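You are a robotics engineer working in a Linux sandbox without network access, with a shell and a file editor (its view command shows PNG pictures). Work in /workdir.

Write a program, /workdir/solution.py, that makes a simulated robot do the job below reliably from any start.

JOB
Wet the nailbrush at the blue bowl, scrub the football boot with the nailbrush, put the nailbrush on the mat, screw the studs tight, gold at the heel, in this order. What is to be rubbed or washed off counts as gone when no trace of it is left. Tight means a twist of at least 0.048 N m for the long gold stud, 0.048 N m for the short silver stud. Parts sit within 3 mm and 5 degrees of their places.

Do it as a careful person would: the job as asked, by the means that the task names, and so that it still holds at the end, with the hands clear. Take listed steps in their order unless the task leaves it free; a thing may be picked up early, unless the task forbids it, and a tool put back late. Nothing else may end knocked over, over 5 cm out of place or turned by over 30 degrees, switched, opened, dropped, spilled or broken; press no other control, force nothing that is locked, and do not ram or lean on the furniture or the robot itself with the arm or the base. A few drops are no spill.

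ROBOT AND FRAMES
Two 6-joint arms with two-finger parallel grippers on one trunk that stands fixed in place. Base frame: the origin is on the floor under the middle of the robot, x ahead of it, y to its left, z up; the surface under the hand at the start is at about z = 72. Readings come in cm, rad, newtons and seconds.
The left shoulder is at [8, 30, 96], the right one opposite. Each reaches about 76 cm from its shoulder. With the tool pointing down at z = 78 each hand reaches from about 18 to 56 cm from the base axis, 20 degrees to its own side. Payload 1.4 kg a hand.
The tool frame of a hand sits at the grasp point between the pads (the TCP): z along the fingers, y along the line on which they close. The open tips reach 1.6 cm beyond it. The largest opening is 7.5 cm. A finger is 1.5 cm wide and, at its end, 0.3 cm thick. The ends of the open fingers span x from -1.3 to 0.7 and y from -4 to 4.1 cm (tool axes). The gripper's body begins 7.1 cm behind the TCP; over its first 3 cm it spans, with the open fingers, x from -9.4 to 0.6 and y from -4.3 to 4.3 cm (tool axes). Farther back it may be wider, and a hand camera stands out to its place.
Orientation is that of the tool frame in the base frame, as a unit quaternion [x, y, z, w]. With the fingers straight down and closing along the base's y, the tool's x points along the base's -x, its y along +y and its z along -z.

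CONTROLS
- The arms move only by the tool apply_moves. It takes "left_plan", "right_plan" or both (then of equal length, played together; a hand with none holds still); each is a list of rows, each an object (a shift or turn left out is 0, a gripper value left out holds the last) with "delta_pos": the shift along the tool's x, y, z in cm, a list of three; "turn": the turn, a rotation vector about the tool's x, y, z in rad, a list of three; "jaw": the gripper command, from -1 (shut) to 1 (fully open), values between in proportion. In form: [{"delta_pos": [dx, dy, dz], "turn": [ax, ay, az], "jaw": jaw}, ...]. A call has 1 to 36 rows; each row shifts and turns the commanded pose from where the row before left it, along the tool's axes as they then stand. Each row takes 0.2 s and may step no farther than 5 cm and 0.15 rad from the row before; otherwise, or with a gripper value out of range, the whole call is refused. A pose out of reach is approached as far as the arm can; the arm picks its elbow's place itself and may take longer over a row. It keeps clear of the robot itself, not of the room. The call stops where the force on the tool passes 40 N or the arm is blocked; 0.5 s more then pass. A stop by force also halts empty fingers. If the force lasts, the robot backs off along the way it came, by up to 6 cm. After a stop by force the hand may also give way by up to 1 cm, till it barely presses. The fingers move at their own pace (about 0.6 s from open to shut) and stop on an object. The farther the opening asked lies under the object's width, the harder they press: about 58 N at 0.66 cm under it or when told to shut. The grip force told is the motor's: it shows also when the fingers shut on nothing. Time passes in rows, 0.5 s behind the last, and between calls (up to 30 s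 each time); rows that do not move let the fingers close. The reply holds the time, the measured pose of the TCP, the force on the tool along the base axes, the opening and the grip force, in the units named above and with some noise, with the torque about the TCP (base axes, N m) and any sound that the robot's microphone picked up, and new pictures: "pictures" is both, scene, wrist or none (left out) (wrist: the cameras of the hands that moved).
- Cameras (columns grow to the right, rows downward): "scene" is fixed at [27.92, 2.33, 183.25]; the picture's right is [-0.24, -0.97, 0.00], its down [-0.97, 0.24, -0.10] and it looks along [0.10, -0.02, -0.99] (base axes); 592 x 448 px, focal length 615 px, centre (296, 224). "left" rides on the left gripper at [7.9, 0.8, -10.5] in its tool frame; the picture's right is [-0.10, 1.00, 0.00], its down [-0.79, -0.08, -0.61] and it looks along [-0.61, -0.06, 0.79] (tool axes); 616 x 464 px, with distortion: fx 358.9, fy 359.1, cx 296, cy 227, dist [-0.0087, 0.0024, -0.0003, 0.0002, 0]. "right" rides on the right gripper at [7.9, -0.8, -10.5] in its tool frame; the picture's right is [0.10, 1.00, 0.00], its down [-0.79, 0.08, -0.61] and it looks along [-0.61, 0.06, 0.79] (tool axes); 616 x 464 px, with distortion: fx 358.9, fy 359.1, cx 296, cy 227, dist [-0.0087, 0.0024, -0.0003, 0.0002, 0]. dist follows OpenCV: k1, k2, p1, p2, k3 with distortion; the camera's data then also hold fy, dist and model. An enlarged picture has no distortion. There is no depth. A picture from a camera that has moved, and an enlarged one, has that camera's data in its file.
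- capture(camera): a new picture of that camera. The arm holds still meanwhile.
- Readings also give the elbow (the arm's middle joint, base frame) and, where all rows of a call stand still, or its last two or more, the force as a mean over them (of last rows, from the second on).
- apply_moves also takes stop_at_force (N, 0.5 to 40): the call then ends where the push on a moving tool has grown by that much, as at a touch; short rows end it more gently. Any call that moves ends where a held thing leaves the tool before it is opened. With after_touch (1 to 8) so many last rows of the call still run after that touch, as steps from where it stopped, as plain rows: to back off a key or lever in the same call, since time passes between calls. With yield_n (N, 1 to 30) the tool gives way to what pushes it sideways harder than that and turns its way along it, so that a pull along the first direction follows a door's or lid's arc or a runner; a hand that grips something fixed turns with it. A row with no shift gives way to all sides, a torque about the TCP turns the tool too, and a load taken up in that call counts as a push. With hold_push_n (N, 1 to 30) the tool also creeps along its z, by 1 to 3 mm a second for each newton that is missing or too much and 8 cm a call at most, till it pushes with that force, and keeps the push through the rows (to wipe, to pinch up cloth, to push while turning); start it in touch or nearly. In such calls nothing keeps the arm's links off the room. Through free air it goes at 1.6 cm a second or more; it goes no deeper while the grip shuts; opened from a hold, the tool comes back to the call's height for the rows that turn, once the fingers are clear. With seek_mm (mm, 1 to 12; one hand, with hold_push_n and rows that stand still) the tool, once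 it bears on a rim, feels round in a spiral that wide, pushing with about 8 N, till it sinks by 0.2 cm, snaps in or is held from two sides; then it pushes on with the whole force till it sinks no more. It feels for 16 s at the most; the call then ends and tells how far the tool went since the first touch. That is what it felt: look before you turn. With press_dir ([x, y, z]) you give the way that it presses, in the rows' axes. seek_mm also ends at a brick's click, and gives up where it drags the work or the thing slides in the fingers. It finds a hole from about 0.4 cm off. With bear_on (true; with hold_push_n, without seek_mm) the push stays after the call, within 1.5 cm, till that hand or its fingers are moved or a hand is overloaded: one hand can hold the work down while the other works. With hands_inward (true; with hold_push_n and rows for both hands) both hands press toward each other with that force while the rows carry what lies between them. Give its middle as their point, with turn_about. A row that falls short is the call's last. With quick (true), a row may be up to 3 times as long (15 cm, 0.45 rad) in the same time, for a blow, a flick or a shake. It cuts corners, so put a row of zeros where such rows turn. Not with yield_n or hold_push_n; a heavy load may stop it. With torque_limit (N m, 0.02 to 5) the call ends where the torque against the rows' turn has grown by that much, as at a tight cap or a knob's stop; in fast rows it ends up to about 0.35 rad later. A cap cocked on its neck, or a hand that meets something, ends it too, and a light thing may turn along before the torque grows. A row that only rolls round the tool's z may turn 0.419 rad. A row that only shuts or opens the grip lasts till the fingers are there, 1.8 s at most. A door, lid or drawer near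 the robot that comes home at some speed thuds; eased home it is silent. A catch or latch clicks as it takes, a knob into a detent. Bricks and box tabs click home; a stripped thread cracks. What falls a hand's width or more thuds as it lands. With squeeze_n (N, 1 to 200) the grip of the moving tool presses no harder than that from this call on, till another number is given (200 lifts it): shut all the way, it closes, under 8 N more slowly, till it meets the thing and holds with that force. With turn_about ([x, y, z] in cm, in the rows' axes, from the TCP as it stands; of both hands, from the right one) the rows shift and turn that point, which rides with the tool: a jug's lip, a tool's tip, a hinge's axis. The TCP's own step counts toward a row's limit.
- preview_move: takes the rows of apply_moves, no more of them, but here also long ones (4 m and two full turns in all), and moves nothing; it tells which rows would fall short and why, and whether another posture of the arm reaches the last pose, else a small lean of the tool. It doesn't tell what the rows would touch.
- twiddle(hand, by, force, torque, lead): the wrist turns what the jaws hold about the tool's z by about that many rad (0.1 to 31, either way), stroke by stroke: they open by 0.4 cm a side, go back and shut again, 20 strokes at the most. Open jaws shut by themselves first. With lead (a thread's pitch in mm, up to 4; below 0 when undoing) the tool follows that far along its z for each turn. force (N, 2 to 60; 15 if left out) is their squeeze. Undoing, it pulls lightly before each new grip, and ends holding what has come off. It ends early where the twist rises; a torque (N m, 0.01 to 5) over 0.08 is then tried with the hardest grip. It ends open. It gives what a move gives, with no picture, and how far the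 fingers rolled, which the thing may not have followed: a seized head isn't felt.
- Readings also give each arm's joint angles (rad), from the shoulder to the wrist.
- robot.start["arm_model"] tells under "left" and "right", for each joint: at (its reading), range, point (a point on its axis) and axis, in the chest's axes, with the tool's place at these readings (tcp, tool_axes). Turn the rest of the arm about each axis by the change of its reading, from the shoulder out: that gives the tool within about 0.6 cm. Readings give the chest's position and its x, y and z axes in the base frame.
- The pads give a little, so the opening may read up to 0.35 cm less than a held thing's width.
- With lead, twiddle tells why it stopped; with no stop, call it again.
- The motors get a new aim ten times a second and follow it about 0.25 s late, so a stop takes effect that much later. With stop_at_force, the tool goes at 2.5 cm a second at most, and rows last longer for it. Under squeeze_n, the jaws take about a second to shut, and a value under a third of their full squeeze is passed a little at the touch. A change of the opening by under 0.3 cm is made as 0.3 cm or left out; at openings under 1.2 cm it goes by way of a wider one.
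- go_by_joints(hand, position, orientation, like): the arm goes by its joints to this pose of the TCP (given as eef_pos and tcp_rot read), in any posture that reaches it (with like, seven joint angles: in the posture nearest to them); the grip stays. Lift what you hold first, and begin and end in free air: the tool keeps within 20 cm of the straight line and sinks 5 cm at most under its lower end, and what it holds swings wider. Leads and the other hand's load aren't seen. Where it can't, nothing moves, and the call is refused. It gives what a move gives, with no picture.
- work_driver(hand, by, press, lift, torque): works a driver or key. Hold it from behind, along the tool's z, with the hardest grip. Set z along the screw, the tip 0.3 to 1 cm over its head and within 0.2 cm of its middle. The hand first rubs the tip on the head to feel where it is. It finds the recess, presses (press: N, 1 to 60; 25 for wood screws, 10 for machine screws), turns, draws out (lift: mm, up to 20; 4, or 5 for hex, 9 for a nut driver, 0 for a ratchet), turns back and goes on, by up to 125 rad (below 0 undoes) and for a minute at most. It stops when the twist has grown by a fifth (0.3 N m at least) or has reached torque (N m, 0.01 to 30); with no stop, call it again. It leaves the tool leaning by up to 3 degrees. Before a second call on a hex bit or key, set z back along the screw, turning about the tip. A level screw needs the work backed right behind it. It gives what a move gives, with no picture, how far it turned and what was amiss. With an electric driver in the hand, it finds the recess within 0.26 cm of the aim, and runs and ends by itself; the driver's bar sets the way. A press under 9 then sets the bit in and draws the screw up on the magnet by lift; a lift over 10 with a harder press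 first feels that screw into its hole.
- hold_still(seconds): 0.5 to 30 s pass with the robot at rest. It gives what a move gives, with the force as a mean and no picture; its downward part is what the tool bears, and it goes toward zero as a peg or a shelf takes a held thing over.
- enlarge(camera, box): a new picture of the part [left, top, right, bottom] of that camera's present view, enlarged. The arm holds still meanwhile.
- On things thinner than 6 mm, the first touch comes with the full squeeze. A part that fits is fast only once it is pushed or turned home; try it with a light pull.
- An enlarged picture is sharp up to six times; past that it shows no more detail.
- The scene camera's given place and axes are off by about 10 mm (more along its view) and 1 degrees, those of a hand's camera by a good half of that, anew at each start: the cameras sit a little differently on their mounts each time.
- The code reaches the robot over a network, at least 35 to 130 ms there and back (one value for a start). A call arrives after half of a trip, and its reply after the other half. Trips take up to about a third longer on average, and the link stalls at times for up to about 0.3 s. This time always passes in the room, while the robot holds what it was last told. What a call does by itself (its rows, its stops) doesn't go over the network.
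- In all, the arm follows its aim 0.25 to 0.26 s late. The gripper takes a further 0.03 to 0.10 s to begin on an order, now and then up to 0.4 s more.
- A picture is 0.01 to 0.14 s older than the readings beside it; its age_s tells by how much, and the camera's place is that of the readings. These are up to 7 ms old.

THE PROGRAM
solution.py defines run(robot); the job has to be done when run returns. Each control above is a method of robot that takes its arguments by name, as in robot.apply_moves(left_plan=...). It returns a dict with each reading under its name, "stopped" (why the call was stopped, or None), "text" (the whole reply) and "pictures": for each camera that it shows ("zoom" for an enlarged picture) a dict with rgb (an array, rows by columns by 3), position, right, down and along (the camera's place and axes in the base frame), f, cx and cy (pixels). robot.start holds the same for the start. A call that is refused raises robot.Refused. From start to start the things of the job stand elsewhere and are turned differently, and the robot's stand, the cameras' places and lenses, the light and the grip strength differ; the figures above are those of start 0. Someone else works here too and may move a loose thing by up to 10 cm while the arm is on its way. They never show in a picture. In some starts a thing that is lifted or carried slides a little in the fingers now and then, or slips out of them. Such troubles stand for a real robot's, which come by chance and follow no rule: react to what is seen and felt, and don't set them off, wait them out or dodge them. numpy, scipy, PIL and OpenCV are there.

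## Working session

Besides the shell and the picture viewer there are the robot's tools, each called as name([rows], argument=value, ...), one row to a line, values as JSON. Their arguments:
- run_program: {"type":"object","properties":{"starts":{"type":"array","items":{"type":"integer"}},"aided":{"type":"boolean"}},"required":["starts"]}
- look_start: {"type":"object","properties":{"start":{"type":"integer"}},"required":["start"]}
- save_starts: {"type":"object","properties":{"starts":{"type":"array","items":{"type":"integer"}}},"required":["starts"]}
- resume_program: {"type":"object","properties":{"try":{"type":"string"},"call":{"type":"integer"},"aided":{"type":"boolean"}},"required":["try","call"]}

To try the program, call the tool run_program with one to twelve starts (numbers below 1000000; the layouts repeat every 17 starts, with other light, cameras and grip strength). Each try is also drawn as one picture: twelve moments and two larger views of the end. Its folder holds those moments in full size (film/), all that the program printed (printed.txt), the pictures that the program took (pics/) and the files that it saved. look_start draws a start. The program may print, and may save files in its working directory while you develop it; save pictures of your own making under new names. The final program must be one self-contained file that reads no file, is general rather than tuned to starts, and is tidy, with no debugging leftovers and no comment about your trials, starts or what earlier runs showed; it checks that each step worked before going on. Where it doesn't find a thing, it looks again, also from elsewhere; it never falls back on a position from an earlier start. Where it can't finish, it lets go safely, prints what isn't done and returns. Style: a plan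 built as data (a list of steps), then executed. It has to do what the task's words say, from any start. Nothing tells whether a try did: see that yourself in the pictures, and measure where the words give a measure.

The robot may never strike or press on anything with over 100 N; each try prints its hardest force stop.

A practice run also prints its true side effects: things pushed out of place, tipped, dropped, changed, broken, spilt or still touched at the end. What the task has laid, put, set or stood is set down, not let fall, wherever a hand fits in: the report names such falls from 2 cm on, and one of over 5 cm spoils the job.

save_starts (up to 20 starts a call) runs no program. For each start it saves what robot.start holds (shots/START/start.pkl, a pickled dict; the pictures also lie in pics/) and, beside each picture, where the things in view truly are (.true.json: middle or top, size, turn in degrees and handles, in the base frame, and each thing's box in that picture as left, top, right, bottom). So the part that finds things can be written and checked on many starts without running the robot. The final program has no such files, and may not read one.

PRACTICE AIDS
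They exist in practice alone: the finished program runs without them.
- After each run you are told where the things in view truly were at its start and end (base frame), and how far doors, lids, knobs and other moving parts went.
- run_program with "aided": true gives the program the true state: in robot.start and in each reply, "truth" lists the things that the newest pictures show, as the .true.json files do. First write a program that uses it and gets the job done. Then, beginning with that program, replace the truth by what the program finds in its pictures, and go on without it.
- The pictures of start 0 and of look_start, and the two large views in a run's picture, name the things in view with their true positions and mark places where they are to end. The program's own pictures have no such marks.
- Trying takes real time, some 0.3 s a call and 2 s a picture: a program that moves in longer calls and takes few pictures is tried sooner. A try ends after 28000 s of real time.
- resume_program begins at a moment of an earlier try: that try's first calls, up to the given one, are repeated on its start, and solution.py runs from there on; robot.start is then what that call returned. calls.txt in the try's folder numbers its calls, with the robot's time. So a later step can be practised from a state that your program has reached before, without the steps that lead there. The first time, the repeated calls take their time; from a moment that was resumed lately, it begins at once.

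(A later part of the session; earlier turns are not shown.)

```bash
cd /workdir; cat src/p3_boot.py src/p4_stud.py
```

```text
# ---------------------------------------------------------------- the boot on its board

# Sizes of the workpiece, from the middle of the sole; y runs toward the heel.
SOCKETS = np.array([[2.01, 9.57, 0], [-2.07, 9.57, 0], [3.32, -2.88, 0],
                    [-2.94, -2.88, 0], [2.50, -8.55, 0], [-2.97, -8.55, 0]])
RACK, BOARD, TABLE = -12.6, -13.5, -14.4
RACK_HOLES = np.array([[-12.5, y, RACK] for y in np.arange(-12.5, 13, 5)])


def dark_spots(view, scale):
    """Middles of small black holes in a light surface that shows `scale` pixels to the cm."""
    shrink = min(1.0, 22 / scale)
    value = cv2.GaussianBlur(view.rgb.astype(np.float32), (0, 0), 0.6 / shrink).max(2)
    value = cv2.resize(value, None, fx=shrink, fy=shrink, interpolation=cv2.INTER_LINEAR)
    light = cv2.morphologyEx(value, cv2.MORPH_CLOSE, cv2.getStructuringElement(cv2.MORPH_ELLIPSE, (25, 25)))
    _, labels, stats, _ = cv2.connectedComponentsWithStats(((value < 0.45 * light) & (light > 110)).astype(np.uint8))
    spots = []
    for i, (x, y, w, h, area) in enumerate(stats):
        if not (4 <= area <= 400 and view.inside(np.array([[x, y], [x + w, y + h]]), 5).all()):
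            continue
        box = np.s_[y - 4:y + h + 4, x - 4:x + w + 4]
        blob = (labels[box] == i).astype(np.uint8)
        near, far = cv2.dilate(blob, np.ones((5, 5))), cv2.dilate(blob, np.ones((7, 7)))
        rim = value[box][far > near]
        if rim.min() > 90 and rim.std() < 0.13 * rim.mean() and value[box].min() < 0.8 * rim.min():
            weight = np.clip((0.9 - value[box] / np.median(rim)) / 0.5, 0, 1) * near
            spots.append(np.array(ndimage.center_of_mass(weight + 1e-6 * blob)[::-1]) + (x - 4, y - 4))
    return (np.array(spots).reshape(-1, 2) + 0.5) / shrink - 0.5


def camera_fit(view, points, slopes):
    """Camera pose that fits landmarks best, and the largest miss in pixels."""
    def miss(x):
        d = (points - view.p - x[:3]) @ (from_vector(x[3:]) @ view.R)
        return np.r_[(d[:, :2] / d[:, 2:] - slopes).ravel() * view.focal[0], x[:3] * 0.03, x[3:]]

    fit = least_squares(miss, np.zeros(6), method="lm")
    return (view.p + fit.x[:3], from_vector(fit.x[3:]) @ view.R), abs(fit.fun[:-6]).max()


def match_pattern(pattern, found, fits):
    """Lay a flat pattern on found points; `fits(factor, shift)` says which layings are allowed."""
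    model, spots = pattern @ [1, 1j], found @ [1, 1j]
    best = (np.inf, None)
    for (i, j), (a, b) in itertools.product(itertools.combinations(range(len(model)), 2),
                                            itertools.permutations(range(len(spots)), 2)):
        factor = (spots[a] - spots[b]) / (model[i] - model[j])
        laid = spots[a] + factor * (model - model[i])
        if fits(factor, (laid - model).mean()):
            gaps = abs(laid[:, None] - spots)
            cost = np.minimum(gaps.min(1), 0.9).sum()
            if cost < best[0]:
                best = cost, np.where(gaps.min(1) < 0.9, gaps.argmin(1), -1)
    return best[1]


def finger_tips(arm):
    """Both open fingertips in the hand camera; the fingers are what stayed dark in every picture."""
    fine = cv2.resize(arm.brightest.astype(np.float32), None, fx=4, fy=4, interpolation=cv2.INTER_CUBIC)
    arm.lens.p, arm.lens.R = arm.camera()
    middle = 4 * arm.lens.pixels(TIP)[0]
    tips = []
    for side in (-1, 1):
        u, v = (4 * arm.lens.pixels(TIP + [0, side * FULL_OPENING / 2, 0])).astype(int)
        part = fine[v - 160:v + 280]
        labels = cv2.connectedComponents((part < (np.percentile(part[:, u - 200:u + 200], 70) + 50) / 2).astype(np.uint8))[1]
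        root = labels[-1, u - 200:u + 200]
        if not root.any():
            return None
        rows, columns = np.nonzero(labels == np.bincount(root[root > 0]).argmax())
        height = np.where(side * (columns - middle) > 0, rows + side * 0.25 * columns, np.inf)
        top = height < height.min() + 12
        if not (150 < top.sum() < 520 and rows[top].min() > 0):
            return None
        tips.append((np.array([columns[top].mean(), rows[top].mean() + v - 160]) + 0.5) / 4 - 0.5)
    return arm.lens.slopes(np.array(tips))


class Boot:
    """The boot, sole up, with the board and the stud rack that it is mounted with."""

    def __init__(self, middle, yaw):
        self.stand(middle, yaw)
        self.free = [True] * len(SOCKETS)

    def stand(self, middle, yaw):
        self.p, self.R, self.yaw = np.array(middle, float), spin(UP, yaw), yaw
        self.sockets = self.world(SOCKETS)
        self.holes = self.world(RACK_HOLES)

    def world(self, points):
        return self.p + np.asarray(points, float) @ self.R.T

    def local(self, points):
        return (points - self.p) @ self.R

    def sight(self, arm, view):
        """Note the sockets and rack holes in a wrist picture as landmarks for the arm's calibration."""
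        spots = dark_spots(view, view.scale(self.p))
        if len(spots) < 4:
            return False
        slopes, sockets = view.slopes(spots), self.sockets[self.free]
        marks = np.vstack([sockets, self.holes])
        guess, fine = copy.copy(view), view.focal[0] / arm.lens.focal[0]
        if len(arm.sightings) < 3:
            size = np.linalg.norm(self.p - view.p)
            near = np.argsort(np.linalg.norm(spots - view.pixels(self.p), axis=1))[:16]
            pairs = match_pattern(view.slopes(view.pixels(sockets)) * size, slopes[near] * size,
                                  lambda factor, shift: abs(factor - 1) < 0.22 and abs(shift) < 7)
            if pairs is None or (pairs >= 0).sum() < 5:
                return False
            (guess.p, guess.R), miss = camera_fit(view, sockets[pairs >= 0], slopes[near][pairs[pairs >= 0]])
            if miss > 1.0 * fine:
                return False
        gaps = np.linalg.norm(guess.pixels(marks)[:, None] - spots, axis=2)
        used = np.nonzero(gaps.min(1) < 13 * fine)[0]
        while len(used) >= 4:
            seen = slopes[gaps.argmin(1)[used]]
            (guess.p, guess.R), miss = camera_fit(view, marks[used], seen)
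            if miss < 0.7 * fine:
                arm.sightings.append((arm.q, arm.sense, marks[used], seen, 0.15 / arm.lens.focal[0]))
                return True
            used = np.delete(used, np.linalg.norm(guess.slopes(guess.pixels(marks[used])) - seen, axis=1).argmax())
        return False


# ---------------------------------------------------------------- a stud and its outline

FLATS = 1.7                               # across the flats
CORNER = FLATS / np.sqrt(3)
HEX = np.array([0, 0.05, 0.8, 0.9])        # heights of the underside, the flats' two ends and the cone's foot
HEX_RADII = np.array([0.94, CORNER, CORNER, 0.88])
PIN, PIN_RADIUS = 0.5, 0.245
CONES = {"gold": np.array([0.8, 0.36, 1.9, 0.21]),      # foot radius, tip radius, height, rounding
         "silver": np.array([0.8, 0.4, 1.5, 0.19])}
WASHER = (0.29, 0.754)                     # radii of a socket's hole and rim
HEX_NORMALS = level((np.arange(6) + 0.5) * np.pi / 3)


class Body:
    """A rigid thing of known shape; `score` tells how well its edges were last seen."""

    CENTRE = np.zeros(3)

    def __init__(self, p, R):
        self.p, self.R, self.score = np.array(p, float), R, 0.0

    @property
    def axis(self):
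        return self.R[:, 2]

    @property
    def middle(self):
        return self.p + self.R @ self.CENTRE

    @property
    def tilt(self):
        return np.arccos(np.clip(self.axis[2], -1, 1))

    def placed(self, p, R):
        twin = copy.copy(self)
        twin.p, twin.R = p, R
        return twin

    def carried(self, pose):
        return self.placed(pose[0] + pose[1] @ self.p, pose[1] @ self.R)

    def holder(self, body):
        """Pose of a tool that holds this body (given in the tool's frame) where another one is."""
        R = body.R @ self.R.T
        return body.p - R @ self.p, R

    def seen_from(self, pose):
        return self.placed((self.p - pose[0]) @ pose[1], pose[1].T @ self.R)


class Rings(Body):
    """Circles round one axis."""

    def __init__(self, p, radii):
        super().__init__(p, np.eye(3))
        self.radii = radii

    def edges(self, eye):
        around = level(np.arange(48) * np.pi / 24) @ self.R.T
        along = np.cross(self.axis, around)
        length = np.linalg.norm(np.cross(along, unit(eye - self.p)), axis=1) * np.pi / 24
        return (np.vstack([self.p + around * r for r in self.radii]), np.vstack([along] * len(self.radii)),
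                np.concatenate([length * r for r in self.radii]))


class Stud(Body):
    """p is the middle of the hexagon's underside, z runs up the cone, x to a corner."""

    CENTRE = np.array([0, 0, 0.425])

    def __init__(self, kind, p, R):
        super().__init__(p, R)
        self.kind, self.sureness = kind, 0.0        # the score of the pictures that gave its distance

    @property
    def tip(self):
        return self.p - PIN * self.axis

    def solid(self):
        normals = np.vstack([HEX_NORMALS, UP, -UP]) @ self.R.T
        return normals, normals @ self.p + np.r_[[FLATS / 2] * 6, CONES[self.kind][2], 0] + 0.05

    def spheres(self):
        return np.c_[self.p + np.outer([-0.25, 0.4, CONES[self.kind][2] - 0.55], self.axis), [0.25, 1.0, 0.6]]

    def hull(self):
        _, tip, height, rounding = CONES[self.kind]
        ring = level(np.arange(12) * np.pi / 6)
        return self.p + np.vstack([ring[::2] * CORNER, ring[::2] * CORNER + HEX[2] * UP, ring * PIN_RADIUS - PIN * UP,
                                   ring * (tip + rounding) + (height - 0.06) * UP]) @ self.R.T

    def edges(self, eye, count=6):
        """Points, directions and lengths of the edges that show from a viewpoint."""
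        foot, tip, height, rounding = CONES[self.kind]
        eye = (eye - self.p) @ self.R
        t = ((np.arange(count) + 0.5) / count)[:, None]
        parts = []

        def segment(a, b, worth=1.0):
            parts.append((a + (0.08 + 0.84 * t) * (b - a), np.tile(unit(b - a), (count, 1)),
                          np.full(count, worth * np.linalg.norm(b - a) / count)))

        def arc(points, around, radius, keep, worth=1.0):
            parts.append((points[keep], np.cross(UP, around)[keep],
                          np.full(keep.sum(), worth * 2 * np.pi * radius / len(around))))

        corners = level(np.arange(7) * np.pi / 3)
        rings = [corners * radius + z * UP for radius, z in zip(HEX_RADII, HEX)]
        facing = [np.full(6, eye[2] < 0)]
        for low, high in zip(rings, rings[1:]):
            facing.append((np.cross(low[1:] - low[:-1], (high - low)[:-1]) * (eye - low[:-1])).sum(1) > 0)
        facing.append(np.full(6, eye[2] > HEX[3]))
        for i in range(6):
            if facing[2][i] or facing[2][i - 1]:
                segment(rings[1][i], rings[2][i])
            for k, ring in enumerate(rings):
                if facing[k][i] or facing[k + 1][i]:
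                    segment(ring[i], ring[i + 1], 0.5 if facing[k][i] and facing[k + 1][i] and k != 2 else 1.0)

        slope = np.arctan2(foot - tip - rounding, height - rounding - HEX[3])
        bend = tip * np.array([1, 0, 0]) + (height - rounding) * UP
        around = level((np.arange(5 * count) + 0.5) * 2 * np.pi / (5 * count))
        ray = unit(eye - HEX[3] * UP)
        away, side = np.hypot(*ray[:2]) + 1e-9, heading(ray)
        cosine = -np.tan(slope) * ray[2] / away
        for sign in (-1, 1):
            if abs(cosine) < 1:
                out = level(side + sign * np.arccos(cosine))
                segment(out * foot + HEX[3] * UP,
                        out * (tip + rounding * np.cos(slope)) + (bend[2] + rounding * np.sin(slope)) * UP)
            out = level(side + sign * np.pi / 2) * PIN_RADIUS
            segment(out, out - (PIN - 0.06) * UP)
        rise = np.arctan(-(around @ ray) / (ray[2] + 1e-9))[:, None]
        arc(around * (tip + rounding * np.cos(rise)) + UP * (bend[2] + rounding * np.sin(rise)),
            around, tip + rounding, rise[:, 0] > slope)
        arc(around * foot + HEX[3] * UP, around, foot, (around @ ray) * np.cos(slope) + ray[2] * np.sin(slope) > 0.1, 0.5)
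        arc(around * (PIN_RADIUS - 0.03) - (PIN - 0.02) * UP, around, PIN_RADIUS, (around @ ray) * ray[2] > 0.05)

        points, along, length = (np.concatenate(x) for x in zip(*parts))
        sides = around[::max(1, count // 3)] * np.cos(slope) + UP * np.sin(slope)
        body = (np.vstack([HEX_NORMALS, UP, -UP]), np.r_[[FLATS / 2] * 6, HEX[2], -HEX[1]] - 0.02)
        cone = (np.vstack([sides, UP, -UP]),
                np.r_[[foot * np.cos(slope) + HEX[3] * np.sin(slope)] * len(sides), height - 0.06, -HEX[2]] - 0.05)
        keep = ~hidden(points, eye, body) & ~hidden(points, eye, cone)
        length = length * np.linalg.norm(np.cross(along, ray), axis=1)
        return self.p + points[keep] @ self.R.T, along[keep] @ self.R.T, length[keep]


class Sketch:
    """A close picture prepared for finding edges near a point; further `solids` may hide parts of it."""

    def __init__(self, view, point, solids=()):
        self.view, self.solids = view, solids
        self.scale = view.scale(point)
        self.tone = np.log(view.rgb.astype(np.float32) + 14)
        self.blurred = {}

    def image(self, blur):
        if blur not in self.blurred:
            self.blurred[blur] = cv2.GaussianBlur(self.tone, (0, 0), max(0.7, blur * self.scale))
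        return self.blurred[blur]

    def visible(self, points):
        return self.view.shows(points, self.solids)

    def offsets(self, points, along, reach):
        """Across each edge: its direction, how far the nearest clear edge lies, and how clear that is."""
        across = unit(np.cross(points - self.view.p, along))
        s = np.linspace(-1.2, 1.2, 25) * reach
        strip = points[:, None, None] + s[:, None, None] * across[:, None, None] \
            + np.array([-0.05, 0, 0.05])[:, None] * along[:, None, None]
        at = self.view.pixels(strip).reshape(len(points), -1, 2).astype(np.float32)
        tone = cv2.remap(self.image(reach / 10), at[..., 0], at[..., 1], cv2.INTER_LINEAR, borderMode=cv2.BORDER_REPLICATE)
        tone = tone.reshape(len(points), 25, 3, 3)
        jump = np.linalg.norm((tone[:, 4:] - tone[:, :-4]).mean(2), axis=2)
        peak = (jump[:, 1:-1] >= jump[:, :-2]) & (jump[:, 1:-1] >= jump[:, 2:])
        clear = jump[:, 1:-1] / (jump[:, 1:-1] + 0.2) * peak
        i = (clear * np.exp(-0.8 * (s[3:-3] / reach) ** 2)).argmax(1)
        rows = np.arange(len(points))
        a, b, c = (jump[rows, i + k] for k in range(3))
        fine = np.clip(0.5 * (a - c) / np.minimum(a - 2 * b + c, -1e-6), -0.5, 0.5)
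        return across, s[3:-3][i] + fine * (s[1] - s[0]), clear[rows, i]


def refine(guess, sketches, reaches=(0.25, 0.25, 0.15, 0.15, 0.08, 0.08, 0.05, 0.05), loose=(0.3, 0.3), fixed=(0, 0, 0)):
    """Move a body's model onto the edges in the pictures, but not along the direction `fixed`.

    `loose` is the doubt (cm, rad) of the guess, in its own axes."""
    body = guess.placed(guess.p, guess.R)
    prior = block_diag(*[guess.R / np.square(doubt) @ guess.R.T for doubt in loose])
    prior[:3, :3] += 1e6 * np.outer(fixed, fixed)
    for reach in reaches:
        H = prior
        g = prior @ np.r_[guess.middle - body.middle, to_vector(guess.R @ body.R.T)]
        support = total = 0.0
        for sketch in sketches:
            points, along, length = body.edges(sketch.view.p)
            keep = sketch.visible(points)
            if keep.sum() > 5:
                across, offset, clear = sketch.offsets(points[keep], along[keep], reach)
                fit = length[keep] * clear / (1 + (offset / (0.35 * reach)) ** 2)
                J = np.hstack([across, np.cross(points[keep] - body.middle, across)])
                weight = fit * 60 / reach ** 2
                H, g = H + (J.T * weight) @ J, g + (J.T * weight) @ offset
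                support, total = support + fit.sum(), total + length[keep].sum()
        step = np.linalg.solve(H, g)
        middle, body.R = body.middle + step[:3], from_vector(step[3:]) @ body.R
        body.p = middle - body.R @ body.CENTRE
    body.score = support / (total + 2.0)
    return body


def search(guess, sketches, shifts=(0,), tilts=(0,), loose=(0.5, 0.2), reach=0.12, fixed=(0, 0, 0)):
    """The best of many fits, begun at shifts (cm) across the view and at tilts (rad) toward the camera."""
    across = sketches[0].view.R
    starts = []
    for right, down, tilt in itertools.product(shifts[::2], shifts, tilts):
        R = spin(across[:, 0], tilt) @ guess.R
        starts.append(guess.placed(guess.middle + across @ [right, down, 0] - R @ guess.CENTRE, R))
    rough = sorted((refine(s, sketches, (reach, reach, 0.06), loose, fixed) for s in starts), key=lambda s: -s.score)
    return max((refine(s, sketches, (0.06, 0.05, 0.05, 0.04, 0.04), loose, fixed) for s in rough[:3]), key=lambda s: s.score)


def resting_poses(kind):
    """The ways in which a stud can lie on level ground, at every heading."""
    on_cone = 109 if kind == "gold" else 120
    for tilt, roll, span in ((0, 0, 60), (180, 0, 60), (35, 0, 360), (42, 30, 360), (90, 30, 360),
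                             (on_cone, 30, 360), (on_cone + 7, 0, 360)):
        for yaw in np.arange(0, span, 15):
            stud = Stud(kind, np.zeros(3), spin(UP, yaw * DEG) @ spin((0, 1, 0), tilt * DEG) @ spin(UP, roll * DEG))
            stud.p = -stud.middle * [1, 1, 0] - stud.hull()[:, 2].min() * UP
            yield stud


def recognise(sketch, guesses, span=0.9, keep=8):
    """The guesses that fit a picture best, each slid across the view by up to `span` cm."""
    view, grid = sketch.view, 16.0
    shrink = grid / sketch.scale
    tone = cv2.resize(sketch.image(0.025), None, fx=shrink * 2, fy=shrink * 2, interpolation=cv2.INTER_AREA)
    gx, gy = cv2.Sobel(tone, -1, 1, 0) / 4, cv2.Sobel(tone, -1, 0, 1) / 4
    maps, reach = [], int(span * grid)
    for angle in np.arange(12) * np.pi / 12:
        across = np.linalg.norm(gy * np.cos(angle) - gx * np.sin(angle), axis=2)
        along = np.linalg.norm(gx * np.cos(angle) + gy * np.sin(angle), axis=2)
        clear = np.clip(across - 1.5 * along, 0, None)
        clear = cv2.dilate(cv2.blur(clear / (clear + 0.15), (3, 3)), np.ones((3, 3)))
        maps.append(np.pad(cv2.resize(clear, None, fx=0.5, fy=0.5, interpolation=cv2.INTER_AREA), reach))
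    windows = np.lib.stride_tricks.sliding_window_view(np.array(maps), (2 * reach + 1,) * 2, (1, 2))
    found = []
    for stud in guesses:
        points, along, length = stud.edges(view.p, 4)
        at = view.pixels(points)
        bins = np.round(heading(view.pixels(points + 0.05 * along) - at) * 12 / np.pi).astype(int) % 12
        u, v = np.clip(np.round((at + 0.5) * shrink - 0.5).astype(int), 0, np.array(windows.shape[2:0:-1]) - 1).T
        length = length * sketch.visible(points)
        score = np.tensordot(length, windows[bins, v, u], 1) / (length.sum() + 4)
        row, column = np.unravel_index(score.argmax(), score.shape)
        moved = stud.placed(stud.p + view.R[:, :2] @ [column - reach, row - reach] / grid, stud.R)
        moved.score = score.max()
        found.append(moved)
    return sorted(found, key=lambda s: -s.score)[:keep]
```

```bash
cd /workdir; cat src/p5_space.py src/p6_things.py
```

```text
# ---------------------------------------------------------------- keeping clear of things

TRUNK = (-10, -41, 79), (14, 41, 86)      # the robot's own top plate
STUD_AREA = (-24, -21, TABLE), (0, 23, BOARD + 2.5)       # in front of the boot
TABLE_AREA = (-23, -42, -99), (15, 22, 99)                # what is carried should stay above this
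FINGER_Z = np.array([-5.1, -3.4, -2.3, -1.2, -0.3, 0.4, 1.0, 1.45])
FINGER_BACK = np.array([-8.6, -5.6, -4.1, -2.7, -2.0, -1.55, -1.1, -0.8])
FINGER_FRONT = np.linspace(0.7, 0.4, 8)
FINGER_THICK = np.array([3.2, 2.3, 1.6, 1.0, 0.75, 0.55, 0.35, 0.2])


def hand_spheres(opening, camera_y):
    """Spheres (x, y, z, radius) that cover a hand in its tool frame, padded more the farther from the tips."""
    spheres = [(x, side * (opening / 2 + 0.08 + y), z, 0.12)
               for z, back, front, thick in zip(FINGER_Z, FINGER_BACK, FINGER_FRONT, FINGER_THICK)
               for x in np.linspace(back, front, 3 if z > -1 else 5) for y in (0, thick) for side in (-1, 1)]
    spheres += [(x, y, z, 0.8) for x in np.linspace(-8.6, -0.2, 4) for y in np.linspace(-3.5, 3.5, 4) for z in (-6.5, -9.3)]
    spheres += [(x, camera_y, -11.5, 0.7) for x in (0.5, 2.5, 4.5, 6.5)]
    spheres += [(8.7, camera_y, -11.5, 1.3), (-4.35, 0, -11, 3.1), (-4.35, 0, -14, 3.1)]
    spheres = np.array(spheres)
    spheres[:, 3] += np.minimum(0.45, 0.045 * np.linalg.norm(spheres[:, :3] - [0, 0, 1.5], axis=1))
    return spheres


def box_distance(points, low, high):
    d = np.maximum(np.asarray(low) - points, points - np.asarray(high))
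    return np.linalg.norm(np.maximum(d, 0), axis=-1) + np.minimum(d.max(-1), 0)


class Scene:
    """What is known about the things on the table."""

    def __init__(self, arms):
        self.arms = arms
        self.boot = self.bowl = self.brush = self.mat = None
        self.studs, self.searched = [], False

    @property
    def table(self):
        return self.boot.p[2] + TABLE if self.boot else TABLE_HEIGHT

    def ground(self, points):
        """Height of what lies under points: the sole (if they are above it), the rack, the board or the table."""
        x, y, z = np.moveaxis(self.boot.local(points), -1, 0)
        return self.boot.p[2] + np.select([(sole_distance(x, y) < 0) & (z > -2), (abs(x + 12.5) < 1.25) & (abs(y) < 14),
                                           (abs(x + 5) < 13) & (abs(y) < 22)], [0, RACK, BOARD], TABLE)

    def solids(self, skip=None):
        """What may hide a stud from a camera."""
        pose = self.boot.p, self.boot.R
        return [block(pose, (-13.75, -14, TABLE), (-11.25, 14, RACK - 0.1)), block(pose, (-18, -22, TABLE), (8, 22, BOARD - 0.3)),
                block(pose, (-4.8, -13.6, -9), (4.8, 13.6, -0.4))] + [stud.solid() for stud in self.studs if stud is not skip]

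    def screens(self):
        """What may hide the brush from a camera: the boot and the bowl's wall."""
        wall = [block((self.bowl.p, R), (6.2, -1.8, -BOWL_HEIGHT), (6.85, 1.8, 0)) for R in spin(UP, np.arange(12) * 30 * DEG)]
        return self.solids()[2:] + wall

    def distance(self, points, skip=()):
        if self.boot is None:
            return np.minimum(points[..., 2] - TABLE_HEIGHT - 16, 62 - points[..., 0])
        local = self.boot.local(points)
        gaps = [local[..., 2] - TABLE, box_distance(local, (-18, -22, TABLE), (8, 22, BOARD)),
                box_distance(local, (-13.75, -14, TABLE), (-11.25, 14, RACK)),
                box_distance(local, (20, -99, TABLE), (99, 99, 14)),
                box_distance(np.stack([sole_distance(local[..., 0], local[..., 1]), local[..., 2]], -1), (-99, -99), (0, 0)),
                box_distance(local, (-4, -11, TABLE), (4, 11, BOARD - 0.3)) - 1.5]
        if not self.searched:
            gaps.append(box_distance(local, *STUD_AREA))
        for stud in self.studs:
            if stud not in skip:
                x, y, z = np.moveaxis((points - stud.p) @ stud.R, -1, 0)
                height = CONES[stud.kind][2]
                gaps.append(box_distance(np.stack([np.hypot(x, y) - np.interp(z, [0.8, height], [1.0, 0.6]), z], -1),
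                                         (-9, -0.2), (0, height)))
        if self.bowl and self.bowl not in skip:
            x, y, z = np.moveaxis(points - self.bowl.p, -1, 0)
            gaps.append(box_distance(np.stack([np.hypot(x, y), z], -1), (6.25, -9), (6.95, 0)))
        if self.brush and self.brush not in skip:
            gaps.append(box_distance((points - self.brush.p) @ self.brush.R, -BRUSH * [0.5, 0.5, 1], BRUSH * [0.5, 0.5, 0]))
        return np.min(gaps, 0)

    def clearance(self, arm, q, opening=None, load=None, skip=(), solids=()):
        """Smallest gap between the things and an arm with a load (a body in the tool frame), per posture."""
        spheres = hand_spheres(arm.opening if opening is None else opening, arm.mount[0][1])
        spheres = np.vstack([spheres, load.spheres()]) if load else spheres
        p, R, joints, axes = arm.chain.forward(np.nan_to_num(q) + arm.error[:6])
        hand = p[:, None] + spheres[:, :3] @ np.swapaxes(R, 1, 2)
        motor = joints[:, 4] + 2.5 * axes[:, 4] * np.sign(((joints[:, 4] - joints[:, 5]) * axes[:, 4]).sum(1, keepdims=True))
        links = np.stack([motor, joints[:, 4], joints[:, 3], (2 * joints[:, 3] + joints[:, 2]) / 3], 1)
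        points, radii = np.concatenate([hand, links], 1), np.r_[spheres[:, 3], 5.0, 5.5, 5.0, 4.0]
        gaps = self.distance(points + arm.error[6:9], skip) - radii
        if solids:
            gaps = np.minimum(gaps, solid_distance(points + arm.error[6:9], solids) - radii)
        points, radii = points[:, radii > 0.7], radii[radii > 0.7]
        upper = joints[:, 2:3] - joints[:, 1:2]
        part = np.clip(((points - joints[:, 1:2]) * upper).sum(-1, keepdims=True) / (upper ** 2).sum(-1, keepdims=True), -0.3, 0.7)
        own = np.minimum(box_distance(points, *TRUNK) - np.maximum(radii + 1.0, 5.4),
                         np.linalg.norm(points - joints[:, 1:2] - part * upper, axis=-1) - 6.5 - radii)
        return np.minimum(gaps.min(1), own.min(1))

    def overhang(self, arm, q):
        """How far beyond the table a loaded hand is."""
        return box_distance(self.boot.local(arm.pose_at(q)[0]), *TABLE_AREA).clip(0) if arm.held else np.zeros(len(q))

    def room(self, arm, poses, opening=None, skip=()):
        """Ease of poses: the gap (cm) to the things, or 20 times the joints' margin (rad) if that is less."""
        q = arm.joints(*stack(poses))
        room = 20 * (arm.chain.margin(q) - 0.02)
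        reached = room > 0
        if reached.any():
            room[reached] = np.minimum(room[reached], self.clearance(arm, q[reached], opening, skip=skip))
        return np.where(reached, room, -9.0)

    def get_free(self, arm):
        """After a stop: move a little the way that gains most room, and get in step with the robot again."""
        p, R = arm.pose()
        inward = unit((arm.base - p) * [1, 1, 0])
        ways = [between((p, R), (p + 3 * unit(way), R), 1.1)
                for way in (UP, UP + 0.5 * inward, UP - 0.5 * inward, UP - R[:, 2], -R[:, 2], UP + 2 * inward, inward)]
        q = arm.joints(*stack(sum(ways, [])))
        room = np.where(arm.chain.margin(q) > -0.02, np.minimum(self.clearance(arm, q, None, arm.held), 0.5), -9).reshape(len(ways), -1)
        if room.min(1).max() > -9:
            arm.follow(ways[(room.min(1) + room[:, -1] - 0.03 * np.arange(len(ways))).argmax()])
        arm.resync()

    def travel(self, arm, pose, skip=()):
        """Take an arm through free air to a pose."""
        goal = arm.joints(*pose)
        if not arm.chain.margin(goal) > -0.02:
            raise Trouble(f"the {arm.side} arm cannot reach there")
        for _ in range(2):
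            aims = arm.aims(Route(self, arm, goal, skip).plan())
            arm.send(aims + aims[-1:] * 2)
            if np.linalg.norm(arm.pose()[0] - pose[0]) < 1.5:
                return
            arm.resync()
        arm.astray = True
        raise Trouble(f"the {arm.side} arm did not get there")

    def lookouts(self, arm, points, distances, steep=0.5):
        """Postures in free air for looking down at points; the camera's places; which points each one shows."""
        target, (place, axes) = points.mean(0), arm.camera()
        for rolls in ((0,), (0, -0.7, 0.7, -1.4, 1.4)):
            grid = np.array(list(itertools.product(np.arange(-1.2, 1.21, 0.2), np.arange(-0.3, 1.0, 0.15), distances, rolls,
                                                   (-0.5, 0, 0.5) if arm.held else (0,), np.arange(-0.45, 0.2, 0.12), [1])))
            R = attitude(heading(target - arm.base) + grid[:, 0], grid[:, 1])
            ray = (R @ axes @ unit(grid[:, 4:])[..., None])[..., 0]
            R = from_vector(ray * grid[:, 3:4]) @ R
            eyes = target - grid[:, 2:3] * ray
            q = arm.joints(eyes - R @ place, R)
            good = arm.chain.margin(q) > 0.06
            good[good] = (self.clearance(arm, q[good], load=arm.held) > 3.5) & (self.overhang(arm, q[good]) == 0)
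            if arm.held or (-ray[good, 2] > steep + 0.05).sum() > 30:
                break
        if not good.any():
            raise Trouble(f"the {arm.side} hand has no place to look from")
        good &= -ray[:, 2] > min(steep, -ray[good, 2].min() - 0.25)
        return q[good], eyes[good], arm.in_view((points - eyes[good, None]) @ R[good] + place)


class Route:
    """A way through free air from where an arm is to a goal posture."""

    WEIGHTS = np.array([2, 2, 1.5, 1, 1, 0.7])

    def __init__(self, scene, arm, goal, skip):
        self.scene, self.arm, self.skip, self.ends = scene, arm, skip, np.array([arm.q, goal])
        other = scene.arms[arm is scene.arms[0]]
        self.solids = other.solids() + ([other.load().solid()] if other.held else [])
        self.places = arm.pose_at(self.ends)[0]
        self.tight = np.minimum(self.gaps(self.ends), 1.5) - 0.25
        self.wanted = 2.0                   # the gap (cm) to be kept from 10 cm beyond the ends on

    def gaps(self, q):
        return self.scene.clearance(self.arm, q, None, self.arm.held, self.skip, self.solids)

    def free(self, q):
        away = np.linalg.norm(self.arm.pose_at(q)[0][:, None] - self.places, axis=2)
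        return self.gaps(q) > np.minimum((self.tight + 0.1 * self.wanted * away).min(1), self.wanted)

    def steps(self, a, b, fine=1.0):
        (p0, p1), (R0, R1) = self.arm.pose_at(np.array([a, b]))
        size = max(np.linalg.norm(p1 - p0) / 3.5, np.linalg.norm(to_vector(R0.T @ R1)) / 0.125, abs(b - a).max() / 0.14)
        n = max(1, int(np.ceil(size * fine)))
        return a + (b - a) * np.arange(1, n + 1)[:, None] / n

    def likely_stops(self):
        """Postures above and behind the ends, and high over the table."""
        arm, stops = self.arm, []
        for p, R in zip(*arm.pose_at(np.vstack([self.ends, self.ends.mean(0)]))):
            inward = unit((arm.base - p) * [1, 1, 0])
            for shift in (4 * UP, 9 * UP, 17 * UP, -5 * R[:, 2], -12 * R[:, 2], 10 * UP + 6 * inward, 20 * UP + 8 * inward):
                stops.append(arm.joints(p + shift, R))
            for radius, height in ((36, 98), (48, 98), (42, 110)):
                stops.append(arm.joints(arm.base * [1, 1, 0] - radius * inward + height * UP, attitude(heading(-inward), 0.6)))
        stops = np.array(stops)
        return list(stops[(arm.chain.margin(stops) > 0.03) & self.free(np.nan_to_num(stops))])

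    def random_stops(self):
        """Postures that join the ends, found by growing a tree of free moves from each of them."""
        chance, trees = np.random.default_rng(0), [[[end]] for end in self.ends]

        def grow(tree, target):
            branch = min(tree, key=lambda branch: np.linalg.norm((branch[-1] - target) * self.WEIGHTS))
            path = self.steps(branch[-1], target, 2.5)
            count = np.r_[self.free(path), False].argmin()
            if count < len(path):
                count = count * 3 // 4
            if count:
                tree.append(branch + [path[count - 1]])
            return count / len(path)

        for _ in range(900):
            trees.reverse()
            target = trees[0][chance.integers(len(trees[0]))][-1] + chance.uniform(0.1, 0.7) * chance.normal(size=6) / self.WEIGHTS
            if self.arm.chain.margin(target) > 0.02 and grow(trees[0], target) and grow(trees[1], trees[0][-1][-1]) == 1:
                return trees[0][-1][1:] + trees[1][-1][1:]
        return []

    def shortest(self, stops):
        """The postures along the shortest free way by some stops, or None."""
        nodes = np.vstack([self.ends, *stops])
        cost = np.linalg.norm((nodes[:, None] - nodes) * self.WEIGHTS, axis=2) + 0.1
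        cost[:, 2:] += 0.2 * self.scene.overhang(self.arm, nodes)[2:]
        queue, done = [(0.0, 0.0, (0,))], set()
        while queue:
            _, spent, chain = heapq.heappop(queue)
            last = chain[-1]
            if last in done or (len(chain) > 1 and not self.free(self.steps(nodes[chain[-2]], nodes[last], 2.5)).all()):
                continue
            if last == 1:
                return np.vstack([self.steps(nodes[i], nodes[j]) for i, j in zip(chain, chain[1:])])
            done.add(last)
            for i in set(range(len(nodes))) - done:
                heapq.heappush(queue, (spent + cost[last, i] + cost[i, 1] * (i != 1), spent + cost[last, i], chain + (i,)))

    def plan(self):
        path = self.shortest(self.likely_stops()) if self.tight[1] > -0.9 else None
        for wanted in (1.8, 0.9) if self.tight[1] > -0.9 else ():
            if path is None:
                self.wanted = wanted
                stops = self.random_stops()
                self.wanted -= 0.15
                self.tight -= 0.03
                path = self.shortest(stops + self.likely_stops())
        if path is None:
            self.arm.astray = self.tight[0] < 1
            raise Trouble(f"there is no free way for the {self.arm.side} arm")
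        return path


# ---------------------------------------------------------------- finding the boot, the bowl, the brush and the mat

BRUSH = np.array([10.5, 3.8, 3.7])
BACK, ROUNDING = 1.8, 0.35                # of the brush's red back
BRISTLES = np.array([9.4, 2.6])
BOWL_RIM, BOWL_HEIGHT = (6.35, 6.85), 5.0
MAT, MAT_HEIGHT = np.array([17.0, 10.0]), 0.3
TABLE_HEIGHT = 72.0                       # as the robot's description gives it


class Brush(Body):
    """p is the middle of the back's top face, x runs along it, the bristles point down z."""

    CENTRE = np.array([0, 0, -BACK / 2])

    @property
    def foot(self):
        return self.p - BRUSH[2] * self.axis

    def solid(self, pad=0.0):
        return block((self.p, self.R), -BRUSH * [0.5, 0.5, 1] - pad, BRUSH * [0.5, 0.5, 0] + pad)

    def spheres(self):
        centres = np.array(list(itertools.product(np.linspace(-4.4, 4.4, 5), (-1.1, 1.1), (-0.9, -2.8))))
        return np.c_[self.p + centres @ self.R.T, np.full(len(centres), 0.9)]


def corners(low, high):
    return np.array(list(itertools.product(*zip(low, high))), float)


BACK_HULL = np.array([corner * (np.r_[BRUSH[:2], BACK] / 2 - ROUNDING + ROUNDING * unit(out)) + Brush.CENTRE
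                      for corner in corners([-1] * 3, [1] * 3) for out in corners([0] * 3, [1] * 3)[1:]])
BRISTLE_HULL = corners([*-BRISTLES / 2, -BRUSH[2]], [*BRISTLES / 2, -BACK])


def red_parts(view):
    return colour_classes(cv2.GaussianBlur(view.rgb.astype(np.float32), (0, 0), 0.7))["red"].astype(np.float32)


class Silhouette:
    """The red of a picture round a place, for fitting the brush to; further `solids` may hide parts of it."""

    BLURS = (0.6, 0.2)

    def __init__(self, view, place, solids=(), radius=9.0):
        self.view, self.depth = view, max((place - view.p) @ view.R[:, 2], 5.0)
        step = max(1, int(0.22 * view.focal[0] / self.depth))
        self.grain = step * self.depth / view.focal[0]
        columns, rows = view.size // step
        red = red_parts(view)[:rows * step, :columns * step].reshape(rows, step, columns, step).mean((1, 3))
        pixels = (np.stack(np.meshgrid(np.arange(columns), np.arange(rows)), -1) + 0.5) * step - 0.5
        points = view.p + view.rays(pixels) * np.linalg.norm(place - view.p)
        known = np.linalg.norm(points - place, axis=2) < radius
        known[known] = view.shows(points[known], solids) | (red[known] > 0.9)
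        self.at = view.slopes(pixels[known]) * self.depth
        self.red = {blur: ndimage.gaussian_filter(red * known, blur / self.grain)[known]
                    / ndimage.gaussian_filter(1.0 * known, blur / self.grain)[known] for blur in self.BLURS}

    def outside(self, hull, brush):
        """How far (cm) each sample lies outside the outline of a convex part of a brush."""
        d = (brush.p + hull @ brush.R.T - self.view.p) @ self.view.R
        xy = d[:, :2] / np.maximum(d[:, 2:], 0.5) * self.depth
        xy = xy[cv2.convexHull(xy.astype(np.float32), returnPoints=False)[:, 0]]
        normals = unit((np.roll(xy, -1, 0) - xy)[:, ::-1] * [1, -1])
        return (normals @ self.at.T - (xy * normals).sum(1, keepdims=True)).max(0)

    def expected(self, brush, blur):
        """The red that a brush would show, and the samples near its back."""
        back = self.outside(BACK_HULL, brush)
        red = ndtr(-back / blur)
        if (self.view.p - brush.p) @ brush.axis < -BACK:
            red -= ndtr(-np.maximum(back, self.outside(BRISTLE_HULL, brush)) / blur)
        return red, back < 1.5

    def overlap(self, brush, blur):
        red, near = self.expected(brush, blur)
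        return np.minimum(red, self.red[blur])[near].sum() / (np.maximum(red, self.red[blur])[near].sum() + 0.5 / self.grain ** 2)


def fit_brush(guess, silhouettes, doubt, pivot=None, blurs=Silhouette.BLURS):
    """Move the brush's model onto the red in pictures; `doubt` is the guess's, in cm and rad about its own axes."""
    pivot, doubt = guess.middle if pivot is None else pivot, np.array(doubt, float)
    free = np.eye(6)[doubt > 0] * doubt

    def moved(x):
        shift, turn = (x @ free).reshape(2, 3) @ guess.R.T
        R = from_vector(turn)
        return guess.placed(pivot + shift + R @ (guess.p - pivot), R @ guess.R)

    def misfit(x, blur):
        brush = moved(x)
        return np.concatenate([(s.expected(brush, blur)[0] - s.red[blur]) * s.grain / 0.15 for s in silhouettes] + [x])

    x = np.zeros(len(free))
    for blur in blurs:
        x = least_squares(misfit, x, args=(blur,), max_nfev=14, xtol=1e-3, ftol=1e-3).x
    brush = moved(x)
    brush.score = np.mean([s.overlap(brush, blurs[-1]) for s in silhouettes])
    return brush


def any_brush(silhouettes, middle):
    """The brush near a point that several pictures show, however it lies."""
    rough, doubt = [], (2, 2, 2, 0.5, 0.5, 0.5)
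    for roll, pitch in itertools.product(np.arange(4) * np.pi / 2, (0, -0.7, 0.7)):
        turns = spin(UP, np.arange(12) * np.pi / 12) @ spin((0, 1, 0), pitch) @ spin((1, 0, 0), roll)
        starts = [Brush(middle - R @ Brush.CENTRE, R) for R in (*turns, *(spin(UP, np.pi) @ turns))]
        start = max(starts, key=lambda brush: sum(s.overlap(brush, 0.6) for s in silhouettes))
        rough.append(fit_brush(start, silhouettes, doubt, blurs=(0.6,)))
    rough = sorted(rough, key=lambda brush: -brush.score)[:5]
    return max((fit_brush(brush, silhouettes, doubt, blurs=(0.2,)) for brush in rough), key=lambda brush: brush.score)


def lying_level(brush):
    """A brush laid on the face that is nearest to the ground, and which of its axes is then upright."""
    upright = abs(brush.R[2]) == abs(brush.R[2]).max()
    R = Rotation.align_vectors([UP * np.sign(brush.R[2] @ upright)], [brush.R @ upright])[0].as_matrix() @ brush.R
    return brush.placed(brush.middle - R @ brush.CENTRE, R), upright


def red_spot(view, scene, near, radius):
    """Where the largest red patch near a place on the table lies, or None."""
    _, _, stats, middles = cv2.connectedComponentsWithStats(red_parts(view).astype(np.uint8))
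    spots = []
    for pixels, middle in zip(stats[1:, 4], middles[1:]):
        if pixels > 40 and view.rays(middle)[2] < -0.2:
            place = view.on_plane(middle, scene.boot.p[2] + 2.5)
            if view.p[2] < place[2] or sole_distance(*scene.boot.local(place)[:2]) > 1:
                place = view.on_plane(middle, scene.table + 2.5)
            area = pixels / view.scale(place) ** 2
            if 4 < area < 120 and box_distance(scene.boot.local(place), *TABLE_AREA) < 7 and np.linalg.norm((place - near)[:2]) < radius:
                spots.append((area, place))
    return max(spots, key=lambda spot: spot[0], default=(0, None))[1]


def bowl_colours(view, bowl):
    """Whether the far side of a bowl's rim has blue inside and none outside."""
    around = level(heading(bowl.p - view.p) + np.linspace(-1.5, 1.5, 30))
    points = bowl.p + np.array([5.9 * around - 0.7 * UP, 7.7 * around])
    inside, outside = colour_classes(view.colours(points, 0.2))["blue"][:, view.shows(points[0]) & view.shows(points[1])]
    return (inside & ~outside).sum() >= 0.5 * len(inside)


def sole_distance(x, y):
    """Distance from the outline of the sole, below zero inside."""
    along = np.clip(y, -10.1, 9.6)
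    return np.hypot(x, y - along) - np.interp(along, [-10.1, -6.5, -3, 3, 9.6], [3.7, 5.2, 4.95, 4.1, 3.9])


def rectangle(size):
    return lambda x, y: np.maximum(abs(x) - size[0] / 2, abs(y) - size[1] / 2)


def colour_classes(rgb):
    red, green, blue = np.moveaxis(rgb + 6, -1, 0)
    value, least = rgb.max(-1), rgb.min(-1)
    bright = np.percentile(value, 90)
    reddish, bluish = np.log(red / green), np.log(blue / green)
    classes = {"red": (reddish + 0.8 * bluish > 0.31) & (bluish + 0.17 * reddish < 0.125),
               "blue": (blue > 1.2 * red) & (blue > 1.05 * green),
               "green": (green > 1.13 * red) & (green > blue),
               "white": (least > 0.72 * value) & (value > 0.62 * bright),
               "dark": (least > 0.6 * value) & (value < 0.5 * bright)}
    classes["dark or red"] = classes["dark"] | classes["red"]
    classes["water"] = classes["blue"] | classes["white"]
    return {**classes, **{"not " + name: ~found for name, found in classes.items()}}


# A thing's height over the table, its outline, its symmetry, and the colours at distances from that outline.
LOOKS = {
    "boot": (-TABLE, sole_distance, 360, [("white", -2, -0.3), ("not white", 0.7, 2.5), ("green", 2, 12, 0.15)]),
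    "bowl": (BOWL_HEIGHT, lambda x, y: np.hypot(x, y) - 6.6, 1,
             [("water", -9, -0.6, 0.6), ("blue", -2.2, -0.6, 0.5), ("white", -0.25, 0.25, 0.7), ("not water", 0.8, 2.5)]),
    "brush": (BRUSH[2] - 0.4, rectangle(BRUSH), 180, [("red", -9, -0.2), ("not red", 0.7, 2.5)]),
    "mat": (MAT_HEIGHT, rectangle(MAT), 180, [("dark or red", -9, -0.2), ("not dark", 0.3, 2.0)]),
}


def spot(view, name, floor, middle, half, grain=0.4):
    """Score, place and yaw of the best match for a thing's look, within `half` cm of a place on a floor."""
    height, outline, symmetry, bands = LOOKS[name]

    def sheet(reach):
        steps = np.arange(-int(reach / grain), int(reach / grain) + 1) * grain
        return np.stack(np.meshgrid(steps, steps, [0], indexing="ij"), -1)[:, :, 0]

    points = sheet(half + 10) + [middle[0], middle[1], floor + height]
    known = cv2.erode(view.shows(points.reshape(-1, 3)).reshape(points.shape[:2]).astype(np.float32), np.ones((3, 3)))
    classes = colour_classes(view.colours(points, grain))
    window, best = sheet(14 + max(band[2] for band in bands) if name == "boot" else 12), (0.0, None, 0.0)
    for yaw in np.arange(-symmetry // 2, symmetry // 2, 6) * DEG:
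        distance = outline(*np.moveaxis(window @ spin(UP, yaw), -1, 0)[:2])
        score = (abs(points - middle)[..., :2].max(-1) <= half).astype(float)
        for colour, near, far, *enough in bands:
            band = ((distance > near) & (distance < far)).astype(np.float32)
            seen, right = (cv2.filter2D(layer, -1, band / band.sum(), borderType=cv2.BORDER_CONSTANT)
                           for layer in (known, known * classes[colour]))
            score *= np.clip(right / (0.85 * seen + 0.15) / (enough or [1])[0], 0, 1)
        if score.max() > best[0]:
            best = score.max(), points[np.unravel_index(score.argmax(), score.shape)], yaw
    return best
```

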